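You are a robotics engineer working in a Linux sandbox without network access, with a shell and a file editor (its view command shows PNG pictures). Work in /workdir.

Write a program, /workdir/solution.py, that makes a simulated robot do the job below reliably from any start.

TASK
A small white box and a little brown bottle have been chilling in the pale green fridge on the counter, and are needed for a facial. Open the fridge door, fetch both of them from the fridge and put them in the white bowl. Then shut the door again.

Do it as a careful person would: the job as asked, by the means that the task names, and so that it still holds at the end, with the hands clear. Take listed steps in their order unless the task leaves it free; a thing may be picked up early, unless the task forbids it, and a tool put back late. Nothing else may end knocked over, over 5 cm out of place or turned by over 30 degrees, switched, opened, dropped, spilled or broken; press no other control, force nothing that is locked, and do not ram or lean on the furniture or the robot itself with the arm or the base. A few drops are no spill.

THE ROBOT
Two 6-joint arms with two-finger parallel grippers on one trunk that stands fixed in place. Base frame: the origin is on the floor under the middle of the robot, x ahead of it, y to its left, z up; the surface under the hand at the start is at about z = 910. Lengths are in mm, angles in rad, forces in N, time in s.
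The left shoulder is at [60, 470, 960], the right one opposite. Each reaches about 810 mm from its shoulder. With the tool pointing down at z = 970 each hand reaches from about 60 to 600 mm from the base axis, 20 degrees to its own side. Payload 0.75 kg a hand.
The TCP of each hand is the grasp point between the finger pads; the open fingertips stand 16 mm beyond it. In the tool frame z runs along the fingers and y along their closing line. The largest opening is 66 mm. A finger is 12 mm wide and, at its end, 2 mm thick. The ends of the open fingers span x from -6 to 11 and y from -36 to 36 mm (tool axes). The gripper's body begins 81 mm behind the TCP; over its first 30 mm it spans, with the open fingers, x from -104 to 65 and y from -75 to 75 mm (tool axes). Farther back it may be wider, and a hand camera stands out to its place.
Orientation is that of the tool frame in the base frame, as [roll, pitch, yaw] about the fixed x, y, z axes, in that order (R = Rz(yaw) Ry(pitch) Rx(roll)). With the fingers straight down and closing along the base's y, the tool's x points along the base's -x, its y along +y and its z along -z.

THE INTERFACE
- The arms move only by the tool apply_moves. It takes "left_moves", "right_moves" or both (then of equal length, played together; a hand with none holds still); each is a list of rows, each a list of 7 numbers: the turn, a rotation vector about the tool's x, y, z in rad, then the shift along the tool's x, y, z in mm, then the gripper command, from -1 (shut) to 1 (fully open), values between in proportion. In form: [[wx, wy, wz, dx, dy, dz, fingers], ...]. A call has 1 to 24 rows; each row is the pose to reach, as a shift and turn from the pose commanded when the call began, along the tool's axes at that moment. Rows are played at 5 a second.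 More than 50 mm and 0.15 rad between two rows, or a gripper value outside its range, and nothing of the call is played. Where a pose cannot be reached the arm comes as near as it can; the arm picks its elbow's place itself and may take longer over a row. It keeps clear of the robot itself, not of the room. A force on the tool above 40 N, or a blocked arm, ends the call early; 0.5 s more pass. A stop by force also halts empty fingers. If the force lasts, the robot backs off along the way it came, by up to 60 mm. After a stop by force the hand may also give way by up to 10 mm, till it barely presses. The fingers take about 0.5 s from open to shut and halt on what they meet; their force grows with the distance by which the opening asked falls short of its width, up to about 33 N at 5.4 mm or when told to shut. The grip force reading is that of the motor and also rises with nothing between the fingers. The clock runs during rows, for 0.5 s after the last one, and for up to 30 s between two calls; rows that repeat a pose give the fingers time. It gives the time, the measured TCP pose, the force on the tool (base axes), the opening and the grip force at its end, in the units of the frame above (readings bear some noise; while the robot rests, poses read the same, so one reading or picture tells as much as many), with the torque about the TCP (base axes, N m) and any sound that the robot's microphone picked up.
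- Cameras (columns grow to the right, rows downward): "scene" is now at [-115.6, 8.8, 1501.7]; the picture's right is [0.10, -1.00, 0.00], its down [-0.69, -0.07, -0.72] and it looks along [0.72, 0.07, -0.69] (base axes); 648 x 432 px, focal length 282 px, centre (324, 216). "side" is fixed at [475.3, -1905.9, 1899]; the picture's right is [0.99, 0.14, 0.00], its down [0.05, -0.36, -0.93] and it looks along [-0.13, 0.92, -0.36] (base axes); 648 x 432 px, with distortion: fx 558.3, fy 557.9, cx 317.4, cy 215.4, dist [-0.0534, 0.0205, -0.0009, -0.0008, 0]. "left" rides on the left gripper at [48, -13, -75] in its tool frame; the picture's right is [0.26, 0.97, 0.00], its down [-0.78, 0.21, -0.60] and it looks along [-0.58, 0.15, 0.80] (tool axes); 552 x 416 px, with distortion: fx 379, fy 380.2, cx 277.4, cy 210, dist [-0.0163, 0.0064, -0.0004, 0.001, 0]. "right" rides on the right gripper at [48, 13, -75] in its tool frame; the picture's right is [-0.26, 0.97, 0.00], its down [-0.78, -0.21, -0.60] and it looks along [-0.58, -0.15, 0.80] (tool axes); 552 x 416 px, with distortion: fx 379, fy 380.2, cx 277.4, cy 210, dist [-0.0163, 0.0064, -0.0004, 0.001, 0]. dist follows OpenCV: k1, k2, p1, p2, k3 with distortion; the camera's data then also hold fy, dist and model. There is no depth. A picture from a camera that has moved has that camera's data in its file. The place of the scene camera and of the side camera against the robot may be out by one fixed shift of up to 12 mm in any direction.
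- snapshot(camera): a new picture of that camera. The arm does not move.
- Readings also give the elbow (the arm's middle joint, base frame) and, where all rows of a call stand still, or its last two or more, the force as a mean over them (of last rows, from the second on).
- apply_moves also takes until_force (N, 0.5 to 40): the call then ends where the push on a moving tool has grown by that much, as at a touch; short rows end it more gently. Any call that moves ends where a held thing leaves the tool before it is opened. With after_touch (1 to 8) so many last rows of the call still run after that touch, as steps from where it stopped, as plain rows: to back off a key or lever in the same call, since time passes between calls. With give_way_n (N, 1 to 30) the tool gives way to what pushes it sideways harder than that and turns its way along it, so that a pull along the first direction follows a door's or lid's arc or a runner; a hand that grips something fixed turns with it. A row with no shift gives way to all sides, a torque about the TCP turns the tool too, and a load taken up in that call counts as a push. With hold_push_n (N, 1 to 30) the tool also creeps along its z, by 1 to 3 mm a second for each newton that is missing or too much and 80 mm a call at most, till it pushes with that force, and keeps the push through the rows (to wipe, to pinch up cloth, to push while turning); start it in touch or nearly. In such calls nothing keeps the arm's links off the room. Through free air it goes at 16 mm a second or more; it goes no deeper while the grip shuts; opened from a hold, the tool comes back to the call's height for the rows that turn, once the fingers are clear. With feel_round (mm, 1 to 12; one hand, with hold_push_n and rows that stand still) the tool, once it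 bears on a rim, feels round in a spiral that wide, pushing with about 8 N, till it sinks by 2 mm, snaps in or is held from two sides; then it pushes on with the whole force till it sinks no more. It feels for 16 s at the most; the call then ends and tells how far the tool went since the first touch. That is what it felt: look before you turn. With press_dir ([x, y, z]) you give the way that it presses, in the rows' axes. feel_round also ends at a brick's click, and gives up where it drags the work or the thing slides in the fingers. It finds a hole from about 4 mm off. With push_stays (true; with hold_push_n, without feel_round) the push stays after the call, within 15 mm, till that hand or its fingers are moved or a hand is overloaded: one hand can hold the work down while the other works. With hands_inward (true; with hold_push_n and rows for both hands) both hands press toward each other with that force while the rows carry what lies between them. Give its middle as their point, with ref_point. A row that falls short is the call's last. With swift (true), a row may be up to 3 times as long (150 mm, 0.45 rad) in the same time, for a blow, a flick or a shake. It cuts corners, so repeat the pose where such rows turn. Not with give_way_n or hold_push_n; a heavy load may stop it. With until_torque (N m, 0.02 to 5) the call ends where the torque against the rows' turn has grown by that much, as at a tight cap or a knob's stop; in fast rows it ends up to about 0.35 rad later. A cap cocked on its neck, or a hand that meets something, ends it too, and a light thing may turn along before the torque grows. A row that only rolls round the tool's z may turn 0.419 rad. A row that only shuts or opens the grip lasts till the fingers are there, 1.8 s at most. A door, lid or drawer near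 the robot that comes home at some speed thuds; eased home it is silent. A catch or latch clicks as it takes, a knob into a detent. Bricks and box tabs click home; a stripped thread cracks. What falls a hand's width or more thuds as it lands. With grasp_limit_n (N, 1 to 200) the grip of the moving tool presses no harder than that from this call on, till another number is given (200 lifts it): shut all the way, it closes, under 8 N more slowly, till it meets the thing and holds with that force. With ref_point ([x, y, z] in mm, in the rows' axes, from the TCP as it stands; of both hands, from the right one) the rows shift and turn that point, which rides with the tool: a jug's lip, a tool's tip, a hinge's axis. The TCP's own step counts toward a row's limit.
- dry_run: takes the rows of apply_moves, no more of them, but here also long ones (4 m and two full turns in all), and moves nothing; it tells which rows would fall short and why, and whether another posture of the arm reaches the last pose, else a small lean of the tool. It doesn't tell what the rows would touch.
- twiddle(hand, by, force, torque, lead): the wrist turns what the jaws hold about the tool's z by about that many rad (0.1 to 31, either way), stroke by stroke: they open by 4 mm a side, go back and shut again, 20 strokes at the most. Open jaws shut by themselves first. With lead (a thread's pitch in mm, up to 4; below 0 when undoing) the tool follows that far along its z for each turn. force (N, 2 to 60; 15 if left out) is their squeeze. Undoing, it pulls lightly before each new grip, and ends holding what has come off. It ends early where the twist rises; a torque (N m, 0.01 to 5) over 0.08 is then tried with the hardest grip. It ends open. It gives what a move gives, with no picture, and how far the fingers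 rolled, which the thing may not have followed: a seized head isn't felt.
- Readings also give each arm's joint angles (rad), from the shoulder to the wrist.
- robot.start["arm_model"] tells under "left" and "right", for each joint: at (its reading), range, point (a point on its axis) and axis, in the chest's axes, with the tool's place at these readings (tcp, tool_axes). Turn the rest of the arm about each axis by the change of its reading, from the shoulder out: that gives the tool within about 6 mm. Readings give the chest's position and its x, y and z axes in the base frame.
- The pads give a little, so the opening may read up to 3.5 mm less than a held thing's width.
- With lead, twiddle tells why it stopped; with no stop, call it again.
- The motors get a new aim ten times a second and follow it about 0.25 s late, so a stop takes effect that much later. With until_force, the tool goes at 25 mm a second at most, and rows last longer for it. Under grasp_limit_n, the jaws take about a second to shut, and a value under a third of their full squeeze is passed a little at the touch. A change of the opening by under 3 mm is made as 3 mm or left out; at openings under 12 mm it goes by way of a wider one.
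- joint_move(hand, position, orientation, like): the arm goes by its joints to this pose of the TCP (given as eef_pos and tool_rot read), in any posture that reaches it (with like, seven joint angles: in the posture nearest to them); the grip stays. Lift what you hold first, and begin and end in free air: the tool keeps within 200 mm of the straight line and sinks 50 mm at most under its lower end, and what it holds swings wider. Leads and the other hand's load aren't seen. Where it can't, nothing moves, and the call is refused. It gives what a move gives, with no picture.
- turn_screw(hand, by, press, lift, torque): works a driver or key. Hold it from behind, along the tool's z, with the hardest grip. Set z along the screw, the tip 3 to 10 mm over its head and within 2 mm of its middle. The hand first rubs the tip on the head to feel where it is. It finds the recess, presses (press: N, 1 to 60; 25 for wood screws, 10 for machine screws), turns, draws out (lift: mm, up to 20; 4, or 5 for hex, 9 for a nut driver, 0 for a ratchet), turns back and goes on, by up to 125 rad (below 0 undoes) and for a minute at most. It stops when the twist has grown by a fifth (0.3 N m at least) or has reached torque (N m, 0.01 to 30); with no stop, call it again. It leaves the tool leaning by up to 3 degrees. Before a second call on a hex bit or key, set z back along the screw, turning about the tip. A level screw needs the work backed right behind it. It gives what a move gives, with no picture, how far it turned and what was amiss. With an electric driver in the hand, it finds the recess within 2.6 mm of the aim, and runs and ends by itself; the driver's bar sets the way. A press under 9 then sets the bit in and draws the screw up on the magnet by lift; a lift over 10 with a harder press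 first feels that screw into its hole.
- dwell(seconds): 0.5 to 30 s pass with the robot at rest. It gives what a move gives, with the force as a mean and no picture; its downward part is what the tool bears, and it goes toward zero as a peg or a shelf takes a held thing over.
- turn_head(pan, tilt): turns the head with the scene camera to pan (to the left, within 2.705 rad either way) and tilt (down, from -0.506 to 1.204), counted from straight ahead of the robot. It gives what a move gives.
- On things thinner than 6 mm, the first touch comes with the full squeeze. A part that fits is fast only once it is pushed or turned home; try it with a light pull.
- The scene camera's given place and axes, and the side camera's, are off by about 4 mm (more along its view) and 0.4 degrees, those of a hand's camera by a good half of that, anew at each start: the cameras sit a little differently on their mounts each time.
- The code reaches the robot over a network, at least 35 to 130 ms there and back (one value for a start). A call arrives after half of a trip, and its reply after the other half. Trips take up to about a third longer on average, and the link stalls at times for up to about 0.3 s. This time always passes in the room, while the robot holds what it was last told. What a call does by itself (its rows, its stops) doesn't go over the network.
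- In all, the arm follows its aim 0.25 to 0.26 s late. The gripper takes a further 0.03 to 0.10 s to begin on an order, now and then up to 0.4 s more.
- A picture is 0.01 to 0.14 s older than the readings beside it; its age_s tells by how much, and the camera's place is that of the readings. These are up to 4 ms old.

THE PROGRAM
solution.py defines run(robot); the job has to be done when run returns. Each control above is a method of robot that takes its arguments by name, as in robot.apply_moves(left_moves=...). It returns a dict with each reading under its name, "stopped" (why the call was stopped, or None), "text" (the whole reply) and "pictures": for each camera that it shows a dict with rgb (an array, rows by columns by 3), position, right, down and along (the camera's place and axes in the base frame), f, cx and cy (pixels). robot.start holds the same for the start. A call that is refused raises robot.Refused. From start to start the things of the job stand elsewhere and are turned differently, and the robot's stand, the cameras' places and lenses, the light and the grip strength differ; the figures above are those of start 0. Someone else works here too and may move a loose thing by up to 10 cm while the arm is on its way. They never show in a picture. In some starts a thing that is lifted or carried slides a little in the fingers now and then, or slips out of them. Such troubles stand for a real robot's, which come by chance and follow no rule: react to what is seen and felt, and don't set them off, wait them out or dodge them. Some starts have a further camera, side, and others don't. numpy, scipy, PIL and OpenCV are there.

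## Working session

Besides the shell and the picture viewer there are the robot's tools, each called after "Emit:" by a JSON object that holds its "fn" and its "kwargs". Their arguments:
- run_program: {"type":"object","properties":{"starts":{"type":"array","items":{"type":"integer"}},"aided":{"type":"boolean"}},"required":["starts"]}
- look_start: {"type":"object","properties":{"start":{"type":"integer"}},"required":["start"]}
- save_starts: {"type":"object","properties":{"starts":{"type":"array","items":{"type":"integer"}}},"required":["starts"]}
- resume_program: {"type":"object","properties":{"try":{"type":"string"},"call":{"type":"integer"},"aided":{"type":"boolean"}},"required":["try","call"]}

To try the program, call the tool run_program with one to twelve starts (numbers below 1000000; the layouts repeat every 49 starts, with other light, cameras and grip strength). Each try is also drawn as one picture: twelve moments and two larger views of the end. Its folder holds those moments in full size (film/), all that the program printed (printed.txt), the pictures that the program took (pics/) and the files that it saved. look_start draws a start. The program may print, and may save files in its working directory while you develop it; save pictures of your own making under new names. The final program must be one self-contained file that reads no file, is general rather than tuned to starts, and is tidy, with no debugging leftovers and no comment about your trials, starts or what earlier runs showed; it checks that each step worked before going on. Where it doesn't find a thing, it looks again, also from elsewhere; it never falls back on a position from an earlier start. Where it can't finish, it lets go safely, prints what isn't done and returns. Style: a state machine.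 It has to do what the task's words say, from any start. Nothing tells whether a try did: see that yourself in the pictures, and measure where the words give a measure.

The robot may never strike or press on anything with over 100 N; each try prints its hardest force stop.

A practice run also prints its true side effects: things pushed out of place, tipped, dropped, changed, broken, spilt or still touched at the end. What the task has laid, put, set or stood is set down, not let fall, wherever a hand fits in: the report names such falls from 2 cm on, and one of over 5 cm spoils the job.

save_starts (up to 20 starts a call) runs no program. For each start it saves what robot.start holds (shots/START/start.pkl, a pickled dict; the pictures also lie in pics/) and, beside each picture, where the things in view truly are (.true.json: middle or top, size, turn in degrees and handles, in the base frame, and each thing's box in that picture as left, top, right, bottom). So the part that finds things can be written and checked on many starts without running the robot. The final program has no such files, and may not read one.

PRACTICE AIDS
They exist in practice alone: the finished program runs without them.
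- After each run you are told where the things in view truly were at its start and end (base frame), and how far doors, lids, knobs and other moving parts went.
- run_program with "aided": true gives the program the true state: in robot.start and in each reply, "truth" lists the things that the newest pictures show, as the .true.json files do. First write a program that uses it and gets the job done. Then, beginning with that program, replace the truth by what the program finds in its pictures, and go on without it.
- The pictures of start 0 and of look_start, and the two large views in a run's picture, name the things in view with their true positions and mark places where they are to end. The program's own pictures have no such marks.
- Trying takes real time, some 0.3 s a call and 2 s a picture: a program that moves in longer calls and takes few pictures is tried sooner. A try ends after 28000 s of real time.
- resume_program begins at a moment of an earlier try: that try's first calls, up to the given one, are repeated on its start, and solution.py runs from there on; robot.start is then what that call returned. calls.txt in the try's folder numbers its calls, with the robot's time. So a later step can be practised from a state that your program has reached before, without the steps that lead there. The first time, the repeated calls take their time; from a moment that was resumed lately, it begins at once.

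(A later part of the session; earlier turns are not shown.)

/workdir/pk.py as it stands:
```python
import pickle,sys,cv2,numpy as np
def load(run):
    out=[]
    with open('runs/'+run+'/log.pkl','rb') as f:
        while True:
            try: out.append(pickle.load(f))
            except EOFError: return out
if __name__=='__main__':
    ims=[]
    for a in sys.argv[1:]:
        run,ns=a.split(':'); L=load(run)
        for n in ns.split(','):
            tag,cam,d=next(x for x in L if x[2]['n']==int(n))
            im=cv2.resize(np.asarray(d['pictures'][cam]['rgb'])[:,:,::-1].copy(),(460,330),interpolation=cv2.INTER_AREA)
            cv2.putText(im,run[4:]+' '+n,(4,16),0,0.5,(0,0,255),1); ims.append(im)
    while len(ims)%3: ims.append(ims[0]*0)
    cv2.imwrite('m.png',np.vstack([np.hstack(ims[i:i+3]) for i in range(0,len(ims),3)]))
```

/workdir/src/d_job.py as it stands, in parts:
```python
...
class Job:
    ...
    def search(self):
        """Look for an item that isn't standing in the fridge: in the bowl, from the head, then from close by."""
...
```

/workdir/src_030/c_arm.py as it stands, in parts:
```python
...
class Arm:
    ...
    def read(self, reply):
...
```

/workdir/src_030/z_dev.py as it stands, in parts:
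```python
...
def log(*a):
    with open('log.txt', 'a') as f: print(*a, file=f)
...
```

```bash
cd /workdir; cat sh.py; cat rep.py; python3 sh.py 031_start108 | cut -c1-230 | tail -150
```

```text
import sys,re
run=sys.argv[1];lo=int(sys.argv[2]) if len(sys.argv)>2 else 0;hi=int(sys.argv[3]) if len(sys.argv)>3 else 9999;full=len(sys.argv)>4
n=0;last={}
for l in open('runs/'+run+'/log.txt'):
    l=l.rstrip();m=re.match(r'(\d+) ',l)
    if m: n=int(m.group(1))
    if 'SNAP' in l:
        a,b=re.match(r'(.*SNAP \w+) ?(.*)',l).groups();out=[]
        for x in b.split('|'):
            x=x.strip()
            if x and last.get(x.split()[0])!=x: out.append(x);last[x.split()[0]]=x
        l=a+' '+' | '.join(out)
    elif m and not full:
        if 'settle' in l and 'STOP' not in l: continue
        l=re.sub(r' lead \[[^\]]*\]','',l);l=re.sub(r' q \[[^\]]*\]','',l);l=re.sub(r' gf [\d.]+','',l)
    l=re.sub(r'^(\d+) \S*?(\w+) ',r'\1 \2 ',l)
    if lo<=n<=hi: print(re.sub(r" (left|right)( joints allow|_mean).*","",re.sub(r" +"," ",l)).replace('[ ','[')[:260])
import sys,glob,re
for d in sorted(glob.glob('runs/'+sys.argv[1]+'_start*'),key=lambda x:int(x.split('start')[1])):
    L=open(d+'/log.txt').read()
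    g=lambda p:re.findall(p,L)
    j=lambda x:','.join(x)
    last=lambda n:(g(n+r' \[(-?\d+), (-?\d+), (\d+)\] \S+ (\d*)') or [('0','0','0','')])[-1]
    b=last('bowl');off=lambda n:'%s(%d,%d,%s,t%s)'%(n,int(last(n)[0])-int(b[0]),int(last(n)[1])-int(b[1]),last(n)[2],last(n)[3])
    print(d[14:],'far',j(g(r'handle far.*q(\S+)')),'k',len(g('advance'))-3,'slid',j(g(r'slid (\S+)')),
      'plan',j(g(r'plan \w+ merit (\S+)')),'itemq',min(g(r'item \[.*q(\S+)') or ['-']),'iw',j(g(r'pick.grip l .* w (\S+)')),'held',j(g(r'held .*q(\S+)')),'marks',j(g(r'marks \w+ (\d+)')),'shut',j(g(r'shut\? click (.*)')),
      off('bottle'),off('box'),'t',g(r' t(\d+) at')[-1],'trouble',g(r'!! (.*)'),'stops',len(g('STOP')))
170 travel l t205 at [480.4 -44.5 1314.9] err [200.4 -344.5 114.9] F [-12.5 8.9 -6.8] w 44.9 left hand out of reach, approached as far as the arm can: row 4 (row 4: the arm is stretched; short by 9.0 mm and 0.017 rad)
171 travel l t207 at [458.3 -40.5 1318.6] err [178.3 -340.5 118.6] F [-1.5 1.6 -4.8] w 44.9 left hand out of reach, approached as far as the arm can: row 6 (row 6: the arm is stretched; short by 3.0 mm and 0.052 rad)
172 travel l t208 at [456.9 -39.6 1318.1] err [176.9 -339.6 118.1] F [2.6 -1.3 -7.5] w 44.9 left hand out of reach, approached as far as the arm can: row 3 (row 3: the arm is stretched; short by 4.0 mm and 0.052 rad)
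173 travel l t209 at [457.1 -39.6 1317.8] err [117.1 -279.6 157.8] F [3.2 -1.5 -6.3] w 44.9 left hand out of reach, approached as far as the arm can: row 1 (row 1: the arm is stretched; short by 9.0 mm and 0.105 rad)
174 joint_move l t212 at [343.6 237.7 1156.2] err [3.6 -2.3 -3.8] F [12. -3.1 3.2] w 44.9
175 carry l t217 at [477.1 -78.2 1105. ] err [-4.2 15.6 -7.4] F [-10.3 10.1 5.6] w 44.9
176 carry l t218 at [482.4 -91.5 1102.2] err [1.1 2.3 -10.2] F [-14.1 9.5 4.6] w 44.9
177 carry l t220 at [520.8 -158.7 1072.8] err [-1. -3.2 -11.6] F [-18.8 18.6 -2.6] w 44.9
178 carry l t221 at [523.6 -161. 1058.1] err [-10.1 12.6 -14.3] F [4.6 -5.3 4.8] w 44.9
179 carry l t222 at [527.6 -166.1 1027.4] err [-7.7 10. -15. ] F [-16.4 13.2 2.2] w 44.9
== find_item
180 grip l t224 at [527.6 -166.5 1021. ] err [-7.7 9.6 -21.4] F [14.9 -11.6 -0.3] w 65.8
181 withdraw l t226 at [490.8 -109.3 1100.6] err [4.1 -7.3 -39.4] F [-0.5 0. -8.1] w 65.8
182 withdraw l t228 at [352. 159.5 1175.7] err [3.1 -6.5 -4.3] F [8.3 -8.6 3.1] w 65.8
183 joint_move l t231 at [280.8 296. 1193.6] err [-68.1 130. 13.6] F [2.1 -0.2 -8.4] w 65.8
184 overview SNAP scene door [328, -264, 1070] 95.7 | box [528, -183, 1010] 88.0 | fridge [645, -169, 1065] -97.0
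 see_bowl [350.9 122. 910. ] q1.00 s0.70
 see_cabinet [647.4 -179.7 910. ] -7.3 q0.91 s0.53
 see_in_fridge box [532.5 -195.3 1010.5] s0.52
== pick
 plan box merit -22.8 -50 7.5 room 4 stretch 616
185 joint_move l t235 at [338.4 239.1 1163.8] err [58.4 -60.9 -36.2] F [1.5 -1.2 6.8] w 65.8
186 pick l t238 at [481.6 -94.1 1047.3] err [0.6 2.1 -8.5] F [-8.6 15.6 2.7] w 65.8
189 look SNAP left 
 item [4.1 17. 5.7] [-3.2 0.2 5. ] q0.89
190 pick l t242 at [508.4 -141.5 1058.2] err [-3.3 -6.3 1.9] F [-15.6 7.6 8.6] w 65.8
193 look SNAP left box [529, -183, 1010] 88.0 | fridge [646, -170, 1065] -97.0
 item [2.7 17.9 1.9] [-1.5 1.2 5. ] q0.84
194 pick l t245 at [524.9 -157.2 1051.7] err [-2. 3. 3.2] F [-23.8 12.5 3.8] w 65.8
197 look SNAP left door [328, -262, 1070] 95.8 | box [530, -182, 1010] 87.0 | fridge [647, -169, 1065] -97.0
 item [3.5 19.2 0.3] [-0.9 1.5 4.6] q0.87
198 pick l t248 at [533.9 -162.6 1037.5] err [-7.4 17.6 -6. ] F [-20.5 9.2 3.6] w 65.8
201 grip l t253 at [531.3 -166.6 1034.9] err [-10. 13.6 -8.6] F [1.7 -2.5 0.9] w 32.6
== lift
202 carry l t255 at [528.6 -162.5 1035.4] err [-11.1 15.2 -38.1] F [2.7 -2.3 -6.2] w 31.9
204 carry l t256 at [526.5 -161.1 1049.4] err [-1.4 -1.8 -36.1] F [-2.1 1.8 -8. ] w 31.9
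205 carry l t258 at [491.5 -106.5 1092.3] err [3.7 -9.8 -21.2] F [15.9 -13. -8.2] w 31.9
== place
206 traced l t259 at [491.2 -106. 1092.4] err [3.4 -9.3 -15.5] F [12.3 -10.6 -7.3] w 31.9
207 traced l t260 at [479.6 -81.7 1089.5] err [163.7 -242.7 -18.4] F [9. -15.2 -10. ] w 31.9 left hand out of reach, approached as far as the arm can: row 1 (row 1: the arm can't take that pose from this posture; short by 7.0 mm a
208 overview SNAP scene door [328, -261, 1070] 95.9 | box [481, -101, 1062] 120.0 1 | fridge [646, -169, 1065] -98.0
 see_bowl [351.4 122.1 910. ] q1.00 s0.70
209 look SNAP left 
 held [12.7 0.5 24.2] [-5.7 -55.9 -5.3] q0.47
 rest (np.float64(5.6), np.float64(65.5), array([-33.8, 17.4, 109.7]), 2)
210 traced l t262 at [479.4 -81.4 1089.2] err [163.4 -244.2 50.6] F [9.7 -14.6 -10.8] w 31.9 left hand out of reach, approached as far as the arm can: row 1 (row 1: the arm can't take that pose from this posture; short by 7.0 mm a
213 traced l t266 at [445.7 -30.6 1124.7] err [127. -192.1 -6.9] F [8.5 -15.3 -4.8] w 31.9
!! place: the hand doesn't get to the bowl
== put_back
214 withdraw l t267 at [387.2 54.3 1155.2] err [102.3 -123. -73.3] F [8.6 -14.6 -0.4] w 31.9
215 withdraw l t268 at [440.6 103.7 1134. ] err [159. -155.4 -75.5] F [0. -2.5 4.9] w 31.9
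216 travel l t271 at [471.9 -81.2 1271.3] err [191.9 -381.2 71.3] F [-21.1 20.7 -4.1] w 31.7 left hand out of reach, approached as far as the arm can: row 10 (row 10: the arm is stretched; short by 7.0 mm and 0.035 rad)
217 travel l t272 at [437.6 -83.2 1251.4] err [157.6 -383.2 51.4] F [-21.7 23.3 -5.5] w 31.7 STOP stopped in row 6 (left hand): the force on the tool passed its limit at 40 N (the readings are from after the
!! put_back: the left arm was stopped: stopped in row 6 (left hand): the force on the tool passed its limit at 40 N (the readings are from after the stop); the commanded pose is now the measured one
== put_back
218 withdraw l t274 at [340.8 166.1 1213.2] err [8.3 -6.2 -2.6] F [12.3 -7.4 -2.6] w 31.7
219 travel l t280 at [135.8 208.6 1050.8] err [-144.2 -91.4 -149.2] F [3.1 -1.8 -3.8] w 31.7
220 travel l t285 at [278.2 299.3 1198.4] err [-1.8 -0.7 -1.6] F [0.2 -2.8 -4.6] w 31.7
221 travel l t290 at [216.6 232.2 1090.2] err [-123.4 -7.8 -69.8] F [0.6 -1.9 7. ] w 31.7
222 travel l t296 at [295.6 212.8 1153.3] err [-44.4 -27.2 -6.7] F [1.4 -0.9 6.9] w 31.7
223 travel l t297 at [335.8 239.8 1168.4] err [-4.2 -0.2 8.4] F [1. -1.2 5.7] w 31.7
224 carry l t303 at [478.2 -82.3 1116.2] err [-9.6 14.4 2.7] F [-6.8 13.7 4.7] w 31.7
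225 carry l t303 at [484.6 -96. 1114.7] err [-3.2 0.7 1.2] F [-8.1 11. 6.6] w 31.7
226 carry l t305 at [513.6 -164.6 1090. ] err [-14.3 -5.3 4.5] F [-23.7 16.7 -1.3] w 31.7
227 carry l t306 at [516.9 -168.9 1072.7] err [-22.8 8.8 -0.8] F [2. -3.5 2.9] w 31.7
228 carry l t307 at [529.9 -168.3 1042.2] err [-11.4 11.9 -1.3] F [-12.7 4.1 3.5] w 31.4
== find_item
229 grip l t309 at [529.8 -168.3 1042.9] err [-11.5 11.9 -0.6] F [-7.5 -0.3 1.6] w 66.0
230 withdraw l t311 at [495.1 -111.2 1112.8] err [2. -6.1 -27.2] F [-0.6 -1.6 -6.9] w 66.0
231 withdraw l t313 at [353.5 160.2 1178. ] err [2.5 -4.8 -2. ] F [10.1 -8.9 2.3] w 66.0
232 joint_move l t317 at [280.2 296.1 1194. ] err [-70.8 131.1 14. ] F [3.8 -2.1 -7.5] w 66.0
233 overview SNAP scene door [328, -243, 1070] 96.4 | box [540, -200, 1010] 123.0 | fridge [651, -167, 1065] -100.0
 see_bowl [351. 122. 910.] q1.00 s0.70
 see_cabinet [654. -176.2 910. ] -10.8 q0.82 s0.53
 see_in_fridge box [548.5 -217.1 1010.5] s0.35
== pick
 plan box merit -100.0 175 75.0 room -12 stretch 910
!! pick: the hand has no room to take the box
== find_item
234 grip l t318 at [280.2 296.2 1194.5] err [0.2 -3.8 -5.5] F [3.5 -2. -6.1] w 66.0
235 travel l t319 at [279.9 296. 1194.9] err [-0.1 -4. -5.1] F [3.5 -0.9 -6.1] w 66.0
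236 overview SNAP scene 
 see_bowl [350.9 122. 910. ] q1.00 s0.70
 see_cabinet [654.2 -176.4 910. ] -10.8 q0.87 s0.52
 see_in_fridge box [609.2 -219.7 1010.5] s0.17
== search
237 sight_bowl l t321 at [311.6 164.9 1069.3] err [0.3 1.8 2.4] F [-1.1 -1.3 6.2] w 66.0
238 overview SNAP scene 
 see_bowl [350.7 121. 910. ] q1.00 s0.54
239 look SNAP left 
 spot_bowl [2.3 22. -3.5] [0. 1.9 0. ] q1.00
 marks box 1001
== find_item
240 grip l t322 at [311.6 165. 1068.8] err [0.3 1.9 1.9] F [-1. -1. 5.8] w 66.0
241 withdraw l t324 at [238.7 197.4 1132. ] err [1.3 -0.3 -8. ] F [2.2 -1.3 -8.6] w 66.0
242 travel l t325 at [280.3 293. 1193.3] err [0.3 -7. -6.7] F [0.8 -0.5 -7.6] w 66.0
243 overview SNAP scene 
 see_bowl [350.9 122. 910. ] q1.00 s0.70
 see_cabinet [653.9 -176.3 910. ] -10.8 q0.87 s0.52
== clear_way
 lack -71.1
== shut_door
244 joint_move l t327 at [259.4 449.8 1200. ] err [-20.6 149.8 0. ] F [-4.9 0.2 -11.4] w 66.0
245 grip r t329 at [203.9 -330.2 1065.1] err [4.5 -2.2 -1.7] F [-0.9 -5. -1.4] w 0.0
!! shut_door: the handle is not between the fingers
== regain_door
246 relax r t330 at [207.1 -332.4 1064.2] err [3.2 -2.2 -2.6] F [-10.9 5.4 -8. ] w 0.0
247 grip r t332 at [206.3 -331.6 1064.3] err [2.4 -1.4 -2.5] F [-1.4 -4.5 -1.2] w 31.9
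248 leave_handle r t334 at [196.2 -403.6 1190.4] err [-1.5 -2.7 -1.8] F [-4. 8.1 -11.7] w 31.9
249 joint_move r t336 at [256.9 -450.5 1200. ] err [59.2 -49.6 7.8] F [-7.6 -3.2 -12. ] w 31.9
250 travel l t337 at [259.5 449.9 1201.6] err [-0.5 -0.1 1.6] F [-2.5 -0.6 -5. ] w 66.0
251 travel r t338 at [257.2 -450.5 1200.4] err [-2.8 -0.5 0.4] F [0.5 0.2 0.9] w 66.0
252 overview SNAP scene 
 see_door [462.6 -273.9 910.4] 85.9 q0.77 free [463. -273.8 910. ] 85.9 q0.77
 see_bowl [351. 121.7 910. ] q1.00 s0.70
== clear_way
 lack -70.7
== shut_door
253 travel l t339 at [259.5 449.9 1201.7] err [-0.5 -0.1 1.7] F [-0.9 -0.2 -4. ] w 66.0
254 travel r t340 at [257.2 -450.5 1200.4] err [-2.8 -0.5 0.4] F [-0.9 0.3 -0.7] w 66.0
 far look 230 leeway 2
255 sight_handle r t343 at [190. -500.7 1078.8] err [1.3 0.6 3.8] F [3.1 0.9 5.8] w 66.0
256 look SNAP right 
 handle far [-4.8 2.3 -12.2] q0.85
257 sight_handle r t346 at [212.9 -363.7 1120.9] err [4.2 -2. -1.3] F [0.6 -3.5 -6.8] w 66.0
259 look SNAP right 
 handle near [-3.2 0.4 -0. ] q0.87 shift [-3. 2.1 -0. ]
260 sight_handle r t348 at [211.5 -330.3 1101.6] err [-1.1 0.3 4.1] F [10.4 -5.6 6.6] w 66.0
262 look SNAP right 
 handle near [-4.4 -2.9 -10. ] q0.76 shift [-3.5 2.2 -8. ]
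263 take_handle r t351 at [211.6 -302.5 1068.4] err [-2.3 0.4 0.4] F [4.4 -3.4 7. ] w 30.0
264 take_handle r t352 at [212.4 -283.2 1055.5] err [-2.9 0.1 2.9] F [-1.3 -4.4 8.2] w 30.0
265 grip r t353 at [214.7 -282.9 1055.3] err [-0.6 0.4 2.7] F [1.4 -2.8 6. ] w 11.8
 anchor [0.3 0.6 0. ] shift [-4.1 2.6 -8. ] angle 96.6
266 swing r t355 at [239.9 -154.2 1060.6] err [-5.9 -1.9 8. ] F [-11. -10. 8.] w 11.8
267 swing r t358 at [330.9 -50.7 1059.6] err [-10.5 7.3 7.1] F [-7.8 -3.5 3.9] w 11.8
268 swing r t360 at [438.2 -19.1 1055.4] err [-11.3 9.4 3. ] F [-8. -7.7 3. ] w 11.8
269 press_home r t360 at [444.4 -19.1 1055.2] err [-11.5 9.3 2.9] F [-7. -6.2 3.3] w 11.8
270 press_home r t361 at [450.1 -19. 1055.1] err [-10.9 9.4 2.8] F [-8.3 -6.9 3. ] w 11.8
271 press_home r t362 at [454.9 -19.1 1055. ] err [-11.2 9.4 2.7] F [-7. -5.9 2.8] w 11.8
272 press_home r t363 at [460.2 -20. 1054.4] err [-14.6 11.8 2.1] F [-13.1 -10.8 3.4] w 11.8 heard: click
273 relax r t364 at [459.6 -19.7 1054.7] err [-0.6 0.3 2.4] F [-1.2 -9.2 3. ] w 11.8
274 grip r t365 at [459.6 -19.8 1054.8] err [-0.6 0.2 2.5] F [-0.8 0.5 0.4] w 31.7
275 leave_handle r t368 at [349.5 -90.2 1140.7] err [4.1 6.4 -13. ] F [8.5 16. 2.4] w 31.7
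276 joint_move r t370 at [264.8 -449.4 1195.4] err [-80.6 -352.8 41.7] F [1.4 1.8 -10.2] w 31.7
277 overview SNAP scene door [496, -138, 1070] 0.0 | box [540, -201, 1010] 123.0 | fridge [650, -167, 1065] -100.0
 see_door [462.4 -274.8 910. ] -11.1 q0.71 free [464. -275.8 910. ] -10.4 q0.71
 see_bowl [351. 121.7 910. ] q1.00 s0.70
 shut? click True angle -0.3
== finish
```

```bash
cd /workdir; python3 sh.py 031_start108 40 170 | cut -c1-330
```

```text
40 overview SNAP scene door [447, -148, 1070] 6.6
 see_cabinet [616.2 -161.6 910. ] 0.5 q0.76 s0.32
 see_bowl [350.8 121.6 910. ] q1.00 s0.69
 slid 0.2 came 25.5
41 swing l t41 at [325.4 -77. 1060.7] err [4.7 2.1 -4. ] F [-0.2 13.6 -2.4] w 8.4
42 relax l t42 at [325.5 -77.2 1060.5] err [0.1 -0.2 -4.2] F [-3.4 11.3 0.9] w 8.4
43 grip l t44 at [325.5 -77.2 1060.5] err [0.1 -0.2 -4.2] F [1.6 -2.8 2. ] w 32.4
44 leave_handle l t47 at [247.9 29.5 1181.6] err [5.9 -7.2 -4.7] F [4.1 -16.2 7.3] w 32.4
45 travel l t50 at [258.9 448.8 1201.5] err [-1.1 -1.2 1.5] F [-6.3 1.1 -13.5] w 65.5
46 overview SNAP scene door [403, -157, 1070] 25.9
 see_door [452.5 -291.3 910.1] 25.8 q0.65 free [452.1 -291.1 910. ] 25.8 q0.65
 see_bowl [351.5 121.5 910. ] q0.98 s0.70
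== clear_way
 lack -84.7
== open_door
47 travel r t50 at [259.5 -452.2 1206.3] err [-0.5 -2.2 6.3] F [2.2 -0.4 0.8] w 66.0
 far look 230 leeway 55
48 sight_handle r t53 at [140.2 -229. 1085.1] err [-0.1 -2.5 10.1] F [0.8 -1.6 8. ] w 66.0
49 look SNAP right 
 handle far [-18.8 16.8 6.4] q0.94
50 sight_handle r t56 at [233.6 -126.3 1114.1] err [-1.8 -4.7 1.1] F [-3.9 -11.9 -6.1] w 66.0
52 look SNAP right 
 handle near [-11.2 18.2 7.9] q0.95 shift [-17.3 14.4 6.3]
53 sight_handle r t58 at [262.9 -104.6 1101.2] err [-0.9 -1.4 2.9] F [-5.4 -12.3 -4.7] w 66.0
55 look SNAP right 
 handle near [-11. 17. 7.7] q0.85 shift [-16.7 13.5 6.2]
56 take_handle r t60 at [288. -85.5 1081.1] err [0.1 0.3 1.3] F [-6.4 -12.7 -2.9] w 30.0
57 take_handle r t62 at [304.3 -72.3 1068.7] err [-0.5 0.5 2. ] F [-6.5 -13.1 -2.6] w 30.0
58 grip r t63 at [306.9 -73.5 1069. ] err [2.1 -0.7 2.3] F [-3.9 -14.1 0.3] w 11.8
 anchor [1.6 -1.5 0. ] shift [-14.6 12.8 6.2] angle 25.9
59 swing r t65 at [224. -172.7 1072. ] err [6. 1.4 5.2] F [10.8 9.7 6. ] w 11.8
60 swing r t67 at [203.8 -311.5 1066.2] err [7.8 -4.9 -0.6] F [11.5 8.8 0.9] w 11.8
61 swing r t69 at [203.6 -330.3 1065.2] err [4.2 -2.3 -1.6] F [8.9 10.4 -5.6] w 11.8
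62 grip r t71 at [204.2 -330.3 1064.9] err [4.8 -2.3 -1.9] F [-1. 1.8 -2.4] w 25.7
== find_item
63 grip l t72 at [259.1 450.5 1203.5] err [-0.9 0.5 3.5] F [-2.3 -0.6 -1.7] w 65.5
64 withdraw l t73 at [272.6 352.2 1201.6] err [-0.7 2.2 1.6] F [-6.8 4.4 -12.1] w 65.5
65 joint_move l t76 at [280.6 296.8 1199.1] err [7.3 -53.2 -0.9] F [4. -7.7 7.6] w 65.5
66 overview SNAP scene door [312, -277, 1070] 95.2 | box [497, -169, 1010] 89.0 | bottle [499, -104, 1005] 89.0
 see_bowl [351.1 122. 910. ] q1.00 s0.70
 see_cabinet [620.6 -160.5 910. ] -1.8 q0.93 s0.54
 see_in_fridge bottle [505.9 -114.9 1004.5] s0.57
 see_in_fridge box [503.9 -180.8 1010.5] s0.53
== pick
 plan bottle merit 2.5 -20 27.5 room 6 stretch 593
67 pick l t79 at [427.5 -59.7 1059.5] err [-0. 0.9 -6.8] F [-8.8 19.9 -3. ] w 65.5
69 look SNAP left fridge [618, -151, 1065] -91.0
 item [-1.2 22. -9.5] [3.8 8.7 -0.5] q0.78
70 pick l t82 at [462.5 -75.8 1038. ] err [-1.4 0.5 -0.8] F [-12. 21.9 -3.4] w 65.5
71 look SNAP left 
 item [-1.2 21.8 -7.1] [3.6 8.4 -0.6] q0.68
72 pick l t84 at [487.3 -86.9 1025.4] err [-1.2 -0.6 -2. ] F [-14.1 27.1 -4.6] w 46.6
73 look SNAP left 
 item [-1.9 21.3 -4.2] [2.4 5.4 -0.6] q0.55
74 pick l t85 at [505.7 -95.7 1016.3] err [-1.8 -1.1 -2.7] F [-15.9 29.1 -5.7] w 46.6
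76 grip l t88 at [508.2 -96.9 1015.6] err [0.7 -2.3 -3.4] F [6. -14.3 5.7] w 26.4
== lift
77 carry l t89 at [507. -93.9 1046.2] err [2. -0.3 -2.8] F [-11.8 25.2 -4.7] w 26.4
78 carry l t90 at [491.4 -89.8 1030.7] err [4.5 -3.4 -30.3] F [18. -34.1 3.3] w 26.4
79 carry l t92 at [429.9 -67.5 1066.2] err [4.8 -5.8 -22.8] F [11.9 -25.3 2.2] w 26.2
== place
80 traced l t93 at [428.6 -63.6 1032.1] err [3.5 -1.9 -21.4] F [10.3 -24.2 0.7] w 26.2
81 traced l t95 at [294.8 163.5 1052.8] err [1.9 -8.5 -0.7] F [6.2 -11.4 0.3] w 26.2
82 overview SNAP scene bottle [286, 155, 1042] 85.0 1
 see_bowl [351.5 121.2 910. ] q1.00 s0.60
83 look SNAP left 
 held [3.8 -2.3 -5.9] [-2.4 3. -1.4] q0.49
 spot_bowl [2.3 21.6 -3.5] [-0.3 1.4 -0. ] q0.55
 rest (np.float64(4.3), np.float64(34.0), array([25.2, -13.9, 68.9]), 8)
84 traced l t97 at [371.1 132. 1058.3] err [-0.6 -0.4 2.9] F [-8. 10.7 -5. ] w 26.2
85 overview SNAP scene bottle [363, 124, 1048] 85.0 7
 see_bowl [351.1 121. 910. ] q1.00 s0.54
86 look SNAP left 
 held [4.7 -1.4 -4.8] [-1.8 3.2 -1.5] q0.49
 spot_bowl [2.3 21.6 -3.5] [-0.1 -3. 0.1] q0.23
 rest (np.float64(4.2), np.float64(34.0), array([24.3, -12.5, 68.8]), 8)
87 traced l t100 at [377. 131.2 1009.1] err [2. -0.2 11.8] F [-0.1 -1.5 5.3] w 26.2
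89 traced l t103 at [377.1 130.7 974.3] err [-0.6 0.6 2. ] F [0.6 -2. 6.2] w 26.2
90 traced l t105 at [377.2 130.7 974.3] err [-0.5 0.6 2. ] F [0.4 -1.4 1.7] w 42.2
91 traced l t106 at [352.4 141.3 1004.6] err [1. -1.2 -12.3] F [7.6 -10.4 -1.8] w 42.2
92 traced l t107 at [316.1 158.9 1057.7] err [3.4 -2.9 -8.8] F [8. -13.2 0.5] w 66.0
93 overview SNAP scene bottle [362, 123, 961] 85.0
 see_bowl [351.5 121.2 910. ] q0.97 s0.56
94 look SNAP left 
 spot_bowl [1.1 22. -3.1] [0. 1.9 0. ] q1.00
 marks bottle 1704
== find_item
95 grip l t108 at [316. 159.1 1057.5] err [3.3 -2.7 -9. ] F [7.1 -11.5 0.3] w 66.0
96 withdraw l t110 at [240.4 194.1 1128.8] err [1.5 -2.4 -11.2] F [2.6 -1.8 -9.6] w 66.0
97 travel l t111 at [280.5 296.4 1196.5] err [0.5 -3.6 -3.5] F [0.7 -2. -7.1] w 66.0
98 overview SNAP scene 
 see_bowl [351. 122. 910.] q1.00 s0.70
 see_cabinet [620.5 -160.7 910. ] -1.8 q0.93 s0.52
 see_in_fridge box [503.8 -181. 1010.5] s0.53
== pick
 plan box merit -4.8 -60 20.0 room -3 stretch 605
99 joint_move l t116 at [339.2 239.6 1163.5] err [59.2 -60.4 -36.5] F [0.1 0.4 7.1] w 66.0
100 pick l t119 at [452.7 -87.2 1068.6] err [-6.7 -6.5 -3.4] F [-13.3 9.8 2.6] w 65.3
103 look SNAP left box [498, -169, 1010] 89.0
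 item [-0.1 15.7 -1.3] [-1.7 1.3 0.1] q0.89
104 pick l t122 at [494.7 -107.9 1070.9] err [12.8 14.7 11.4] F [-0.8 -0.5 1.8] w 64.8 STOP stopped in row 4 (left hand): the force on the tool passed its limit at 40 N (the readings are from after the
!! pick: the left arm was stopped: stopped in row 4 (left hand): the force on the tool passed its limit at 40 N (the readings are from after the stop); the commanded pose is now the measured one
== find_item
105 grip l t123 at [494.6 -107.8 1070.9] err [8.9 9.1 9.4] F [-0.3 -0.7 1. ] w 64.8
106 withdraw l t125 at [455.4 -34.4 1131.3] err [10.4 8.3 -8.7] F [0.4 0.2 -8.9] w 66.0
107 withdraw l t127 at [346.8 195.9 1191.2] err [11.8 10.1 11.2] F [8.1 -7. 6.6] w 66.0
108 joint_move l t130 at [280.5 296.6 1195. ] err [-54.5 110.8 15. ] F [2.9 -1.7 -5.3] w 66.0
109 overview SNAP scene door [328, -272, 1070] 95.1 | box [522, -180, 1010] 84.0 | fridge [644, -172, 1065] -96.0
 see_bowl [350.8 122. 910. ] q1.00 s0.70
 see_cabinet [646.3 -182.7 910. ] -6.7 q0.94 s0.54
 see_in_fridge box [539.9 -197.3 1010.5] s0.39
== pick
 plan box merit -20.4 -50 10.0 room 2 stretch 616
110 joint_move l t134 at [338.5 238.8 1164.2] err [58.5 -61.2 -35.8] F [1. 0.4 6.2] w 66.0
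111 pick l t137 at [480.2 -90.7 1047.2] err [-0.3 3.2 -8.8] F [-6.3 16.4 4.6] w 66.0
114 look SNAP left 
 item [-2.5 17.8 5.1] [-3. 0.3 0.5] q0.88
115 pick l t141 at [501.9 -135.7 1057. ] err [-2.5 -2.9 -0.7] F [-21.4 12.4 4. ] w 66.0
118 look SNAP left door [329, -271, 1070] 95.2 | box [523, -180, 1010] 84.0
 item [-3.6 19.4 0.1] [-1. 1.4 0.8] q0.88
119 pick l t144 at [515.8 -160.7 1050.8] err [-4.4 -3.7 3.5] F [-27.7 20.8 -0.9] w 66.0
122 look SNAP left door [329, -270, 1070] 95.2 | box [523, -179, 1010] 84.0 | fridge [645, -172, 1065] -96.0
 item [-2. 20.6 -0.4] [-1.5 1.3 0.9] q0.85
123 pick l t147 at [529.7 -163.4 1036.9] err [-5.6 12.7 -5.5] F [-18.3 10.7 1.1] w 66.0
126 grip l t151 at [530.5 -163.1 1027.3] err [-4.8 13. -15.1] F [-11.6 6.7 0.4] w 45.4
== lift
127 carry l t152 at [526.8 -162. 1036.5] err [-6.9 11.6 -35.9] F [-3.3 -0.5 -7.1] w 45.4
129 carry l t154 at [524.3 -161.2 1038.7] err [2.5 -5.7 -45.7] F [21.7 -24.3 -8.6] w 45.4
130 carry l t155 at [517.6 -159.9 1043.3] err [36.3 -66.1 -69.1] F [-22. 21.7 -3.6] w 45.4 STOP stopped in row 2 (left hand): the force on the tool passed its limit at 40 N (the readings are from after the
131 carry l t156 at [514.2 -157.6 1035.2] err [32.9 -63.8 -77.2] F [-23.8 23.8 -2.8] w 45.1 STOP stopped in row 3 (left hand): the force on the tool passed its limit at 40 N (the readings are from after the
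132 carry l t158 at [488.2 -95.3 1106.6] err [6.9 -1.5 -5.8] F [18.5 -14.8 -4.2] w 44.9
== place
133 traced l t159 at [487.7 -94.5 1102. ] err [6.4 -0.7 -5.9] F [16.9 -13.9 -6.3] w 44.9
134 traced l t160 at [471.1 -64.1 1103.6] err [155.3 -225. -4.3] F [16.3 -11.3 -8.3] w 44.9 left hand out of reach, approached as far as the arm can: row 2 (row 2: the arm can't take that pose from this posture; short by 33.0 mm and 0.052 rad)
135 overview SNAP scene door [327, -266, 1070] 95.4 | box [468, -76, 1088] 91.0 5 | fridge [644, -170, 1065] -97.0
 see_bowl [351.3 122. 910. ] q1.00 s0.70
136 look SNAP left 
 held [19.4 -1.2 -0.2] [54.2 -7.1 -1.2] q0.63
 rest (np.float64(5.1), np.float64(23.5), array([-18.7, 7.9, 76.5]), 5)
137 traced l t164 at [470.6 -63.7 1104.1] err [144.1 -219. 5.6] F [10.8 -8.3 -7.8] w 44.9 left hand out of reach, approached as far as the arm can: row 1 (row 1: the arm can't take that pose from this posture; short by 6.0 mm and 0.105 rad)
138 overview SNAP scene box [468, -75, 1089] 91.0 5
 see_bowl [351.3 122. 910. ] q1.00 s0.70
139 look SNAP left 
 held [19.4 -1.3 0. ] [54.3 -6.9 -1.2] q0.63
 rest (np.float64(5.0), np.float64(23.5), array([-18.8, 7.9, 76.7]), 5)
140 traced l t168 at [470.1 -63.5 1104.8] err [139.2 -216.7 99.2] F [8.3 -6.5 -4.7] w 44.9 left hand out of reach, approached as far as the arm can: row 1 (row 1: the arm can't take that pose from this posture; short by 8.0 mm and 0.0 rad)
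143 traced l t172 at [455.7 -45.8 1159. ] err [122.1 -197.7 60.4] F [0.7 1. -8.9] w 44.9
!! place: the hand doesn't get to the bowl
== place
144 traced l t172 at [454.7 -44.7 1167.6] err [121.1 -196.6 59.7] F [0.7 0.7 -9.5] w 44.9
145 traced l t174 at [441.9 -31.8 1171.4] err [125.7 -192.8 63.5] F [13.7 -15.7 0.5] w 44.9
146 overview SNAP scene box [435, -51, 1161] 89.0 19
 see_bowl [351.2 122. 910. ] q1.00 s0.70
147 look SNAP left box [435, -50, 1162] 89.0 19
 held [19.3 -1.6 -0.2] [54.3 -7.3 -1.3] q0.51
 rest (np.float64(5.1), np.float64(23.5), array([-18.9, 7.6, 76.6]), 4)
148 traced l t178 at [459.6 -57.6 1094.9] err [128.9 -210.5 89.4] F [-11.7 15.9 -4.7] w 44.9
151 traced l t181 at [456.6 -46.2 1159.7] err [123.2 -197.8 61.2] F [1. 1. -9.9] w 44.9
!! place: the hand doesn't get to the bowl
== place
152 traced l t182 at [455.5 -45.1 1167.9] err [122.1 -196.7 60. ] F [0.5 0.2 -9.1] w 44.9
153 traced l t183 at [441.9 -33.6 1171.4] err [125.8 -194.6 63.5] F [13.6 -17.2 1.3] w 44.9
154 overview SNAP scene box [435, -53, 1161] 88.0 19
 see_bowl [351.2 122. 910. ] q1.00 s0.70
155 look SNAP left box [435, -52, 1161] 88.0 19
 held [19.6 -1.7 -0.1] [54.5 -7.3 -1.6] q0.56
 rest (np.float64(5.1), np.float64(23.5), array([-19. , 7.9, 76.3]), 4)
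156 traced l t188 at [458.4 -58.3 1094. ] err [127.8 -211.4 88.8] F [-11.8 15.2 -3.2] w 44.9
159 traced l t191 at [457. -47.3 1159.2] err [123.7 -199.2 61. ] F [0.7 1.1 -8.6] w 44.9
!! place: the hand doesn't get to the bowl
== place
160 traced l t192 at [454.8 -44.8 1168.9] err [121.5 -196.7 61. ] F [0.6 -0.1 -10.1] w 44.9
161 traced l t193 at [443.3 -32.4 1172.9] err [127.2 -193.4 65. ] F [14.3 -15.9 1.6] w 44.9
162 overview SNAP scene box [437, -51, 1162] 89.0 18
 see_bowl [351.2 122. 910. ] q1.00 s0.70
163 look SNAP left box [437, -51, 1163] 89.0 19
 held [19.2 -1.7 0.1] [54.4 -7.3 -1.5] q0.52
 rest (np.float64(5.1), np.float64(23.5), array([-19.1, 7.8, 76.8]), 5)
164 traced l t198 at [459.8 -58.3 1094.1] err [129.2 -211.4 88.4] F [-11.9 15.5 -3.9] w 44.9
167 traced l t201 at [456.5 -46.7 1157.1] err [123.2 -198.5 58.4] F [0.2 -0.2 -9.5] w 44.9
!! place: the hand doesn't get to the bowl
== put_back
168 withdraw l t202 at [398.6 28.5 1203.4] err [140.1 -158.3 53.8] F [11.9 -13. 3. ] w 44.9
169 withdraw l t203 at [443.3 92.8 1224.6] err [170.5 -169.5 41.4] F [-0.6 -2.1 -7.5] w 44.9
170 travel l t205 at [480.4 -44.5 1314.9] err [200.4 -344.5 114.9] F [-12.5 8.9 -6.8] w 44.9 left hand out of reach, approached as far as the arm can: row 4 (row 4: the arm is stretched; short by 9.0 mm and 0.017 rad)
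```

```bash
cd /workdir; python3 sh.py 031_start108 99 137 full | grep -v SNAP | sed 's/ gf [0-9.]*//' | cut -c1-260; ls runs/031_start108 runs/031_start108/film; ls runs | grep -E "start(10|59|108|157)$"
```

```text
99 joint_move l t116 at [339.2 239.6 1163.5] err [59.2 -60.4 -36.5] lead [0. 0. 4.] F [0.1 0.4 7.1] w 66.0 q [0.33, -0.52, 0.0, 2.15, 1.12, 0.79, 1.85]
100 pick l t119 at [452.7 -87.2 1068.6] err [-6.7 -6.5 -3.4] lead [0. 0. 4.] F [-13.3 9.8 2.6] w 65.3 q [0.91, 0.52, 0.0, 1.21, 0.71, 0.27, 2.37]
101 settle l t120 at [452.7 -87.4 1068.6] err [-6.7 -6.7 -3.4] lead [5.4 5.2 6.7] F [-9.7 -0.3 2.8] w 64.8 q [0.9, 0.52, 0.0, 1.21, 0.76, 0.28, 2.32]
102 settle l t121 at [452.4 -86.6 1068.1] err [-7. -5.9 -3.9] lead [9. 9. 9.4] F [-5. -8.3 2.2] w 64.6 q [0.9, 0.52, 0.0, 1.21, 0.77, 0.29, 2.3]
 item [-0.1 15.7 -1.3] [-1.7 1.3 0.1] q0.89
104 pick l t122 at [494.7 -107.9 1070.9] err [12.8 14.7 11.4] lead [9. 9. 9.4] F [-0.8 -0.5 1.8] w 64.8 q [0.88, 0.7, 0.0, 0.92, 0.54, 0.36, 2.58] STOP stopped in row 4 (left hand): the force on the tool passed its limit at 40 N (the readings are from a
!! pick: the left arm was stopped: stopped in row 4 (left hand): the force on the tool passed its limit at 40 N (the readings are from after the stop); the commanded pose is now the measured one
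== find_item
105 grip l t123 at [494.6 -107.8 1070.9] err [8.9 9.1 9.4] lead [9. 9. 9.4] F [-0.3 -0.7 1. ] w 64.8 q [0.88, 0.7, 0.0, 0.92, 0.54, 0.36, 2.58]
106 withdraw l t125 at [455.4 -34.4 1131.3] err [10.4 8.3 -8.7] lead [9. 9. 9.4] F [0.4 0.2 -8.9] w 66.0 q [0.84, 0.35, 0.0, 1.27, 0.6, 0.39, 2.5]
107 withdraw l t127 at [346.8 195.9 1191.2] err [11.8 10.1 11.2] lead [9. 9. 9.4] F [8.1 -7. 6.6] w 66.0 q [0.51, -0.44, 0.0, 2.01, 0.99, 0.65, 2.07]
108 joint_move l t130 at [280.5 296.6 1195. ] err [-54.5 110.8 15. ] lead [0. 0. 4.] F [2.9 -1.7 -5.3] w 66.0 q [1.27, -0.62, 0.0, 1.99, -0.95, 1.36, -1.96]
 see_bowl [350.8 122. 910. ] q1.00 s0.70
 see_cabinet [646.3 -182.7 910. ] -6.7 q0.94 s0.54
 see_in_fridge box [539.9 -197.3 1010.5] s0.39
== pick
 plan box merit -20.4 -50 10.0 room 2 stretch 616
110 joint_move l t134 at [338.5 238.8 1164.2] err [58.5 -61.2 -35.8] lead [0. 0. 4.] F [1. 0.4 6.2] w 66.0 q [0.37, -0.57, 0.0, 2.29, 1.47, 0.62, 1.55]
111 pick l t137 at [480.2 -90.7 1047.2] err [-0.3 3.2 -8.8] lead [0. 0. 4.] F [-6.3 16.4 4.6] w 66.0 q [0.91, 0.6, 0.0, 1.26, 2.42, 0.12, 0.7]
112 settle l t138 at [480.3 -93.6 1053.5] err [-0.2 0.3 -2.5] lead [0.3 -2.6 11.1] F [-5.5 15.7 4. ] w 66.0 q [0.91, 0.6, 0.0, 1.24, 2.3, 0.11, 0.82]
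113 settle l t139 at [480.2 -94.4 1055.3] err [-0.3 -0.5 -0.7] lead [0.5 -2.8 13.1] F [-5.6 15.9 4. ] w 66.0 q [0.91, 0.6, 0.0, 1.24, 2.26, 0.1, 0.86]
 item [-2.5 17.8 5.1] [-3. 0.3 0.5] q0.88
115 pick l t141 at [501.9 -135.7 1057. ] err [-2.5 -2.9 -0.7] lead [0.5 -2.8 13.1] F [-21.4 12.4 4. ] w 66.0 q [0.92, 0.8, 0.0, 0.88, 0.64, 0.12, 2.51]
116 settle l t142 at [501.5 -136.1 1056.6] err [-2.9 -3.3 -1.1] lead [2.5 -0.5 13.7] F [-18. 8.3 4.6] w 66.0 q [0.92, 0.8, 0.0, 0.87, 0.65, 0.13, 2.49]
117 settle l t143 at [501.2 -136.5 1056.5] err [-3.2 -3.7 -1.2] lead [4.8 2.2 14.6] F [-20. 8.9 3.7] w 66.0 q [0.92, 0.8, 0.0, 0.87, 0.67, 0.13, 2.46]
 item [-3.6 19.4 0.1] [-1. 1.4 0.8] q0.88
119 pick l t144 at [515.8 -160.7 1050.8] err [-4.4 -3.7 3.5] lead [4.8 2.2 14.6] F [-27.7 20.8 -0.9] w 66.0 q [0.92, 0.99, 0.0, 0.53, 0.31, 0.26, 2.83]
120 settle l t145 at [515.3 -161.4 1050.2] err [-4.9 -4.4 2.9] lead [8.3 5.2 11.8] F [3.9 -10. 6.3] w 66.0 q [0.92, 0.99, 0.0, 0.54, 0.35, 0.26, 2.78]
121 settle l t146 at [514.3 -161.3 1033.7] err [-5.9 -4.3 -13.6] lead [9. 8.7 9.5] F [13.7 -18.5 2.4] w 66.0 q [0.92, 0.99, 0.0, 0.58, 0.42, 0.23, 2.7]
 item [-2. 20.6 -0.4] [-1.5 1.3 0.9] q0.85
123 pick l t147 at [529.7 -163.4 1036.9] err [-5.6 12.7 -5.5] lead [9. 8.7 9.5] F [-18.3 10.7 1.1] w 66.0 q [0.91, 1.12, 0.0, 0.32, 0.28, 0.34, 2.86]
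124 settle l t148 at [530.2 -163.3 1037. ] err [-5.1 12.8 -5.4] lead [7.4 6.5 12. ] F [1.7 -2.7 2.5] w 66.0 q [0.91, 1.13, 0.0, 0.3, 0.26, 0.36, 2.89]
125 settle l t149 at [530.5 -163.2 1036. ] err [-4.8 12.9 -6.4] lead [5.4 4.2 14.4] F [7.2 -6.1 3.2] w 66.0 q [0.91, 1.13, 0.0, 0.3, 0.24, 0.36, 2.89]
126 grip l t151 at [530.5 -163.1 1027.3] err [-4.8 13. -15.1] lead [5.4 4.2 14.4] F [-11.6 6.7 0.4] w 45.4 q [0.91, 1.13, 0.0, 0.32, 0.24, 0.35, 2.9]
== lift
127 carry l t152 at [526.8 -162. 1036.5] err [-6.9 11.6 -35.9] lead [5.4 4.2 14.4] F [-3.3 -0.5 -7.1] w 45.4 q [0.92, 1.13, 0.0, 0.27, 0.2, 0.42, 2.95]
128 settle l t153 at [526.1 -161.6 1036.4] err [-7.6 12. -36. ] lead [3.3 5. 18. ] F [18.9 -18.1 -4. ] w 45.4 q [0.92, 1.11, 0.0, 0.32, 0.2, 0.39, 2.93]
129 carry l t154 at [524.3 -161.2 1038.7] err [2.5 -5.7 -45.7] lead [3.3 5. 18. ] F [21.7 -24.3 -8.6] w 45.4 q [0.92, 1.1, 0.0, 0.31, 0.2, 0.42, 2.95]
130 carry l t155 at [517.6 -159.9 1043.3] err [36.3 -66.1 -69.1] lead [3.3 5. 18. ] F [-22. 21.7 -3.6] w 45.4 q [0.92, 1.03, 0.0, 0.45, 0.23, 0.36, 2.9] STOP stopped in row 2 (left hand): the force on the tool passed its limit at 40 N (the readings are 
131 carry l t156 at [514.2 -157.6 1035.2] err [32.9 -63.8 -77.2] lead [3.3 5. 18. ] F [-23.8 23.8 -2.8] w 45.1 q [0.92, 0.99, 0.0, 0.55, 0.28, 0.32, 2.84] STOP stopped in row 3 (left hand): the force on the tool passed its limit at 40 N (the readings ar
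132 carry l t158 at [488.2 -95.3 1106.6] err [6.9 -1.5 -5.8] lead [3.3 5. 18. ] F [18.5 -14.8 -4.2] w 44.9 q [0.9, 0.59, 0.0, 1.08, 0.69, 0.14, 2.44]
== place
133 traced l t159 at [487.7 -94.5 1102. ] err [6.4 -0.7 -5.9] lead [3.3 5. 18. ] F [16.9 -13.9 -6.3] w 44.9 q [0.9, 0.58, 0.0, 1.1, 0.77, 0.13, 2.35]
134 traced l t160 at [471.1 -64.1 1103.6] err [155.3 -225. -4.3] lead [3.3 5. 18. ] F [16.3 -11.3 -8.3] w 44.9 q [0.91, 0.45, 0.0, 1.32, 0.92, 0.02, 2.22] left hand out of reach, approached as far as the arm can: row 2 (row 2: the arm can't take that po
 see_bowl [351.3 122. 910. ] q1.00 s0.70
 held [19.4 -1.2 -0.2] [54.2 -7.1 -1.2] q0.63
 rest (np.float64(5.1), np.float64(23.5), array([-18.7, 7.9, 76.5]), 5)
137 traced l t164 at [470.6 -63.7 1104.1] err [144.1 -219. 5.6] lead [3.3 5. 18. ] F [10.8 -8.3 -7.8] w 44.9 q [0.91, 0.45, 0.0, 1.32, 0.94, 0.02, 2.2] left hand out of reach, approached as far as the arm can: row 1 (row 1: the arm can't take that pose 
runs/031_start108:
calls.txt
film
film.png
log.pkl
log.txt
pics
printed.txt
solution.py

runs/031_start108/film:
00_0s.png
01_27s.png
02_50s.png
03_82s.png
04_107s.png
05_146s.png
06_173s.png
07_217s.png
08_274s.png
09_319s.png
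10_338s.png
11_370s.png
005_start10
006_start10
019_start10
020_start10
026_start10
027_start108
028_start108
031_start108
```

```bash
cd /workdir; python3 - <<'E'
import glob,re,collections
T=collections.defaultdict(dict)
for d in sorted(glob.glob('runs/0[12][0-9]_start*')+glob.glob('runs/03*_start*')):
    try: L=open(d+'/log.txt').read()
    except: continue
    s=int(d.split('start')[1]); r=d[5:8]
    p=re.findall(r'plan (\w+) merit (\S+) (\S+) (\S+) room (\S+) stretch (\d+)',L)
    b=re.search(r'box \[(\d+), (-?\d+), 10[01]\d\]',L); bo=re.search(r'bottle \[(\d+), (-?\d+), 100\d\]',L)
    if len(p)>=2 and int(r)>=19: T[s%49]=(r,s,b and b.groups(),bo and bo.groups(),[' '.join(x) for x in p[:2]],L.count('out of reach'))
for k in sorted(T): print(k,*T[k])
E
grep -c "out of reach" runs/02[6-9]*/log.txt runs/03*/log.txt | grep -v ":0"
```

```text
0 025 0 ('500', '-69') ('500', '-4') ['bottle 7.4 -15 35.0 8 560', 'bottle -16.1 30 35.0 -3 424'] 0
1 024 1 ('545', '-19') ('547', '46') ['bottle 7.7 -15 30.0 8 530', 'bottle 14.6 0 27.5 16 408'] 0
2 024 2 ('500', '-71') ('500', '-6') ['bottle 6.2 -15 30.0 7 546', 'bottle 15.7 0 30.0 16 538'] 0
3 024 3 ('500', '-69') ('500', '-4') ['bottle 7.9 -15 30.0 8 543', 'bottle 15.6 0 30.0 16 524'] 0
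4 027 102 ('550', '30') ('550', '95') ['bottle 6.4 -15 30.0 7 490', 'bottle 7.7 0 30.0 16 468'] 0
5 020 5 ('498', '-66') ('499', '-1') ['bottle 6.7 -15 30.0 7 528', 'box 15.1 -15 20.0 16 568'] 0
6 019 6 ('500', '-70') ('500', '-5') ['bottle 6.6 -15 32.5 7 531', 'box 15.1 -15 20.0 17 564'] 0
7 020 7 ('498', '-71') ('498', '-6') ['bottle 7.0 -15 32.5 7 555', 'box 11.5 -15 17.5 17 575'] 0
8 030 106 ('599', '28') ('598', '93') ['bottle 6.3 -15 30.0 7 514', 'box 15.7 -5 22.5 16 569'] 1
9 025 9 ('550', '-20') ('550', '45') ['bottle 6.0 -15 30.0 6 523', 'box 15.3 -10 20.0 17 570'] 0
10 031 108 ('500', '-170') ('499', '-104') ['bottle 2.5 -20 27.5 6 593', 'box -4.8 -60 20.0 -3 605'] 10
11 024 11 ('499', '-67') ('500', '-2') ['bottle 6.6 -15 32.5 7 520', 'box 15.4 -10 22.5 16 571'] 0
12 027 110 ('500', '-71') ('500', '-6') ['bottle 7.4 -15 32.5 8 557', 'box 10.1 -20 15.0 17 574'] 0
13 025 13 ('499', '-70') ('500', '-5') ['bottle 9.0 -20 32.5 9 529', 'box 15.1 -15 20.0 17 570'] 0
14 025 14 ('548', '-70') ('549', '-5') ['bottle 5.8 -15 32.5 6 574', 'box 8.3 -30 20.0 10 583'] 0
15 020 15 ('553', '-72') ('551', '-7') ['bottle 6.4 -15 35.0 7 577', 'box 7.7 -30 17.5 12 577'] 0
17 027 115 ('599', '-20') ('599', '45') ['bottle 5.5 -15 30.0 6 558', 'box 11.7 -20 17.5 15 575'] 0
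18 025 18 ('549', '-26') ('545', '39') ['bottle 6.3 -15 30.0 7 538', 'box 15.1 -15 20.0 17 572'] 0
19 027 117 ('500', '30') ('500', '95') ['bottle 7.1 -15 30.0 7 463', 'box 15.6 -5 20.0 16 512'] 0
20 030 118 ('549', '-20') ('549', '46') ['bottle 5.7 -15 30.0 6 533', 'box 15.2 -15 22.5 16 570'] 0
22 024 22 ('500', '-70') ('500', '-5') ['bottle 6.6 -15 32.5 7 536', 'box 14.4 -15 20.0 17 574'] 0
23 025 23 ('600', '-20') ('600', '45') ['bottle 7.6 -15 30.0 8 556', 'bottle 7.7 0 45.0 16 496'] 0
26 030 124 ('603', '37') ('600', '101') ['bottle 7.8 -15 30.0 8 523', 'box 15.4 -10 22.5 16 568'] 0
29 031 127 ('545', '-112') ('548', '-47') ['bottle 4.1 -15 27.5 6 591', 'bottle -15.4 -160 35.0 16 571'] 0
36 020 85 ('600', '30') ('600', '95') ['bottle 7.1 -15 32.5 7 522', 'box 15.6 -5 20.0 17 571'] 0
40 027 138 ('600', '30') ('600', '95') ['bottle 7.9 -15 30.0 8 526', 'box 15.4 -10 22.5 16 569'] 0
44 031 142 ('549', '-118') ('549', '-53') ['bottle 3.1 -20 30.0 5 594', 'box -3.5 -45 20.0 -1 601'] 0
46 020 46 ('499', '-70') ('499', '-5') ['bottle 3.7 -10 30.0 4 544', 'box 14.6 -15 20.0 17 574'] 0
48 027 146 ('600', '30') ('600', '95') ['bottle 6.9 -15 32.5 7 519', 'box 15.6 -5 20.0 17 571'] 0
runs/030_start106/log.txt:1
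runs/030_start142/log.txt:1
runs/031_start108/log.txt:10
```

```bash
cd /workdir; python3 pk.py 031_start108:239,103,189,233
```

```text
(no output)
```

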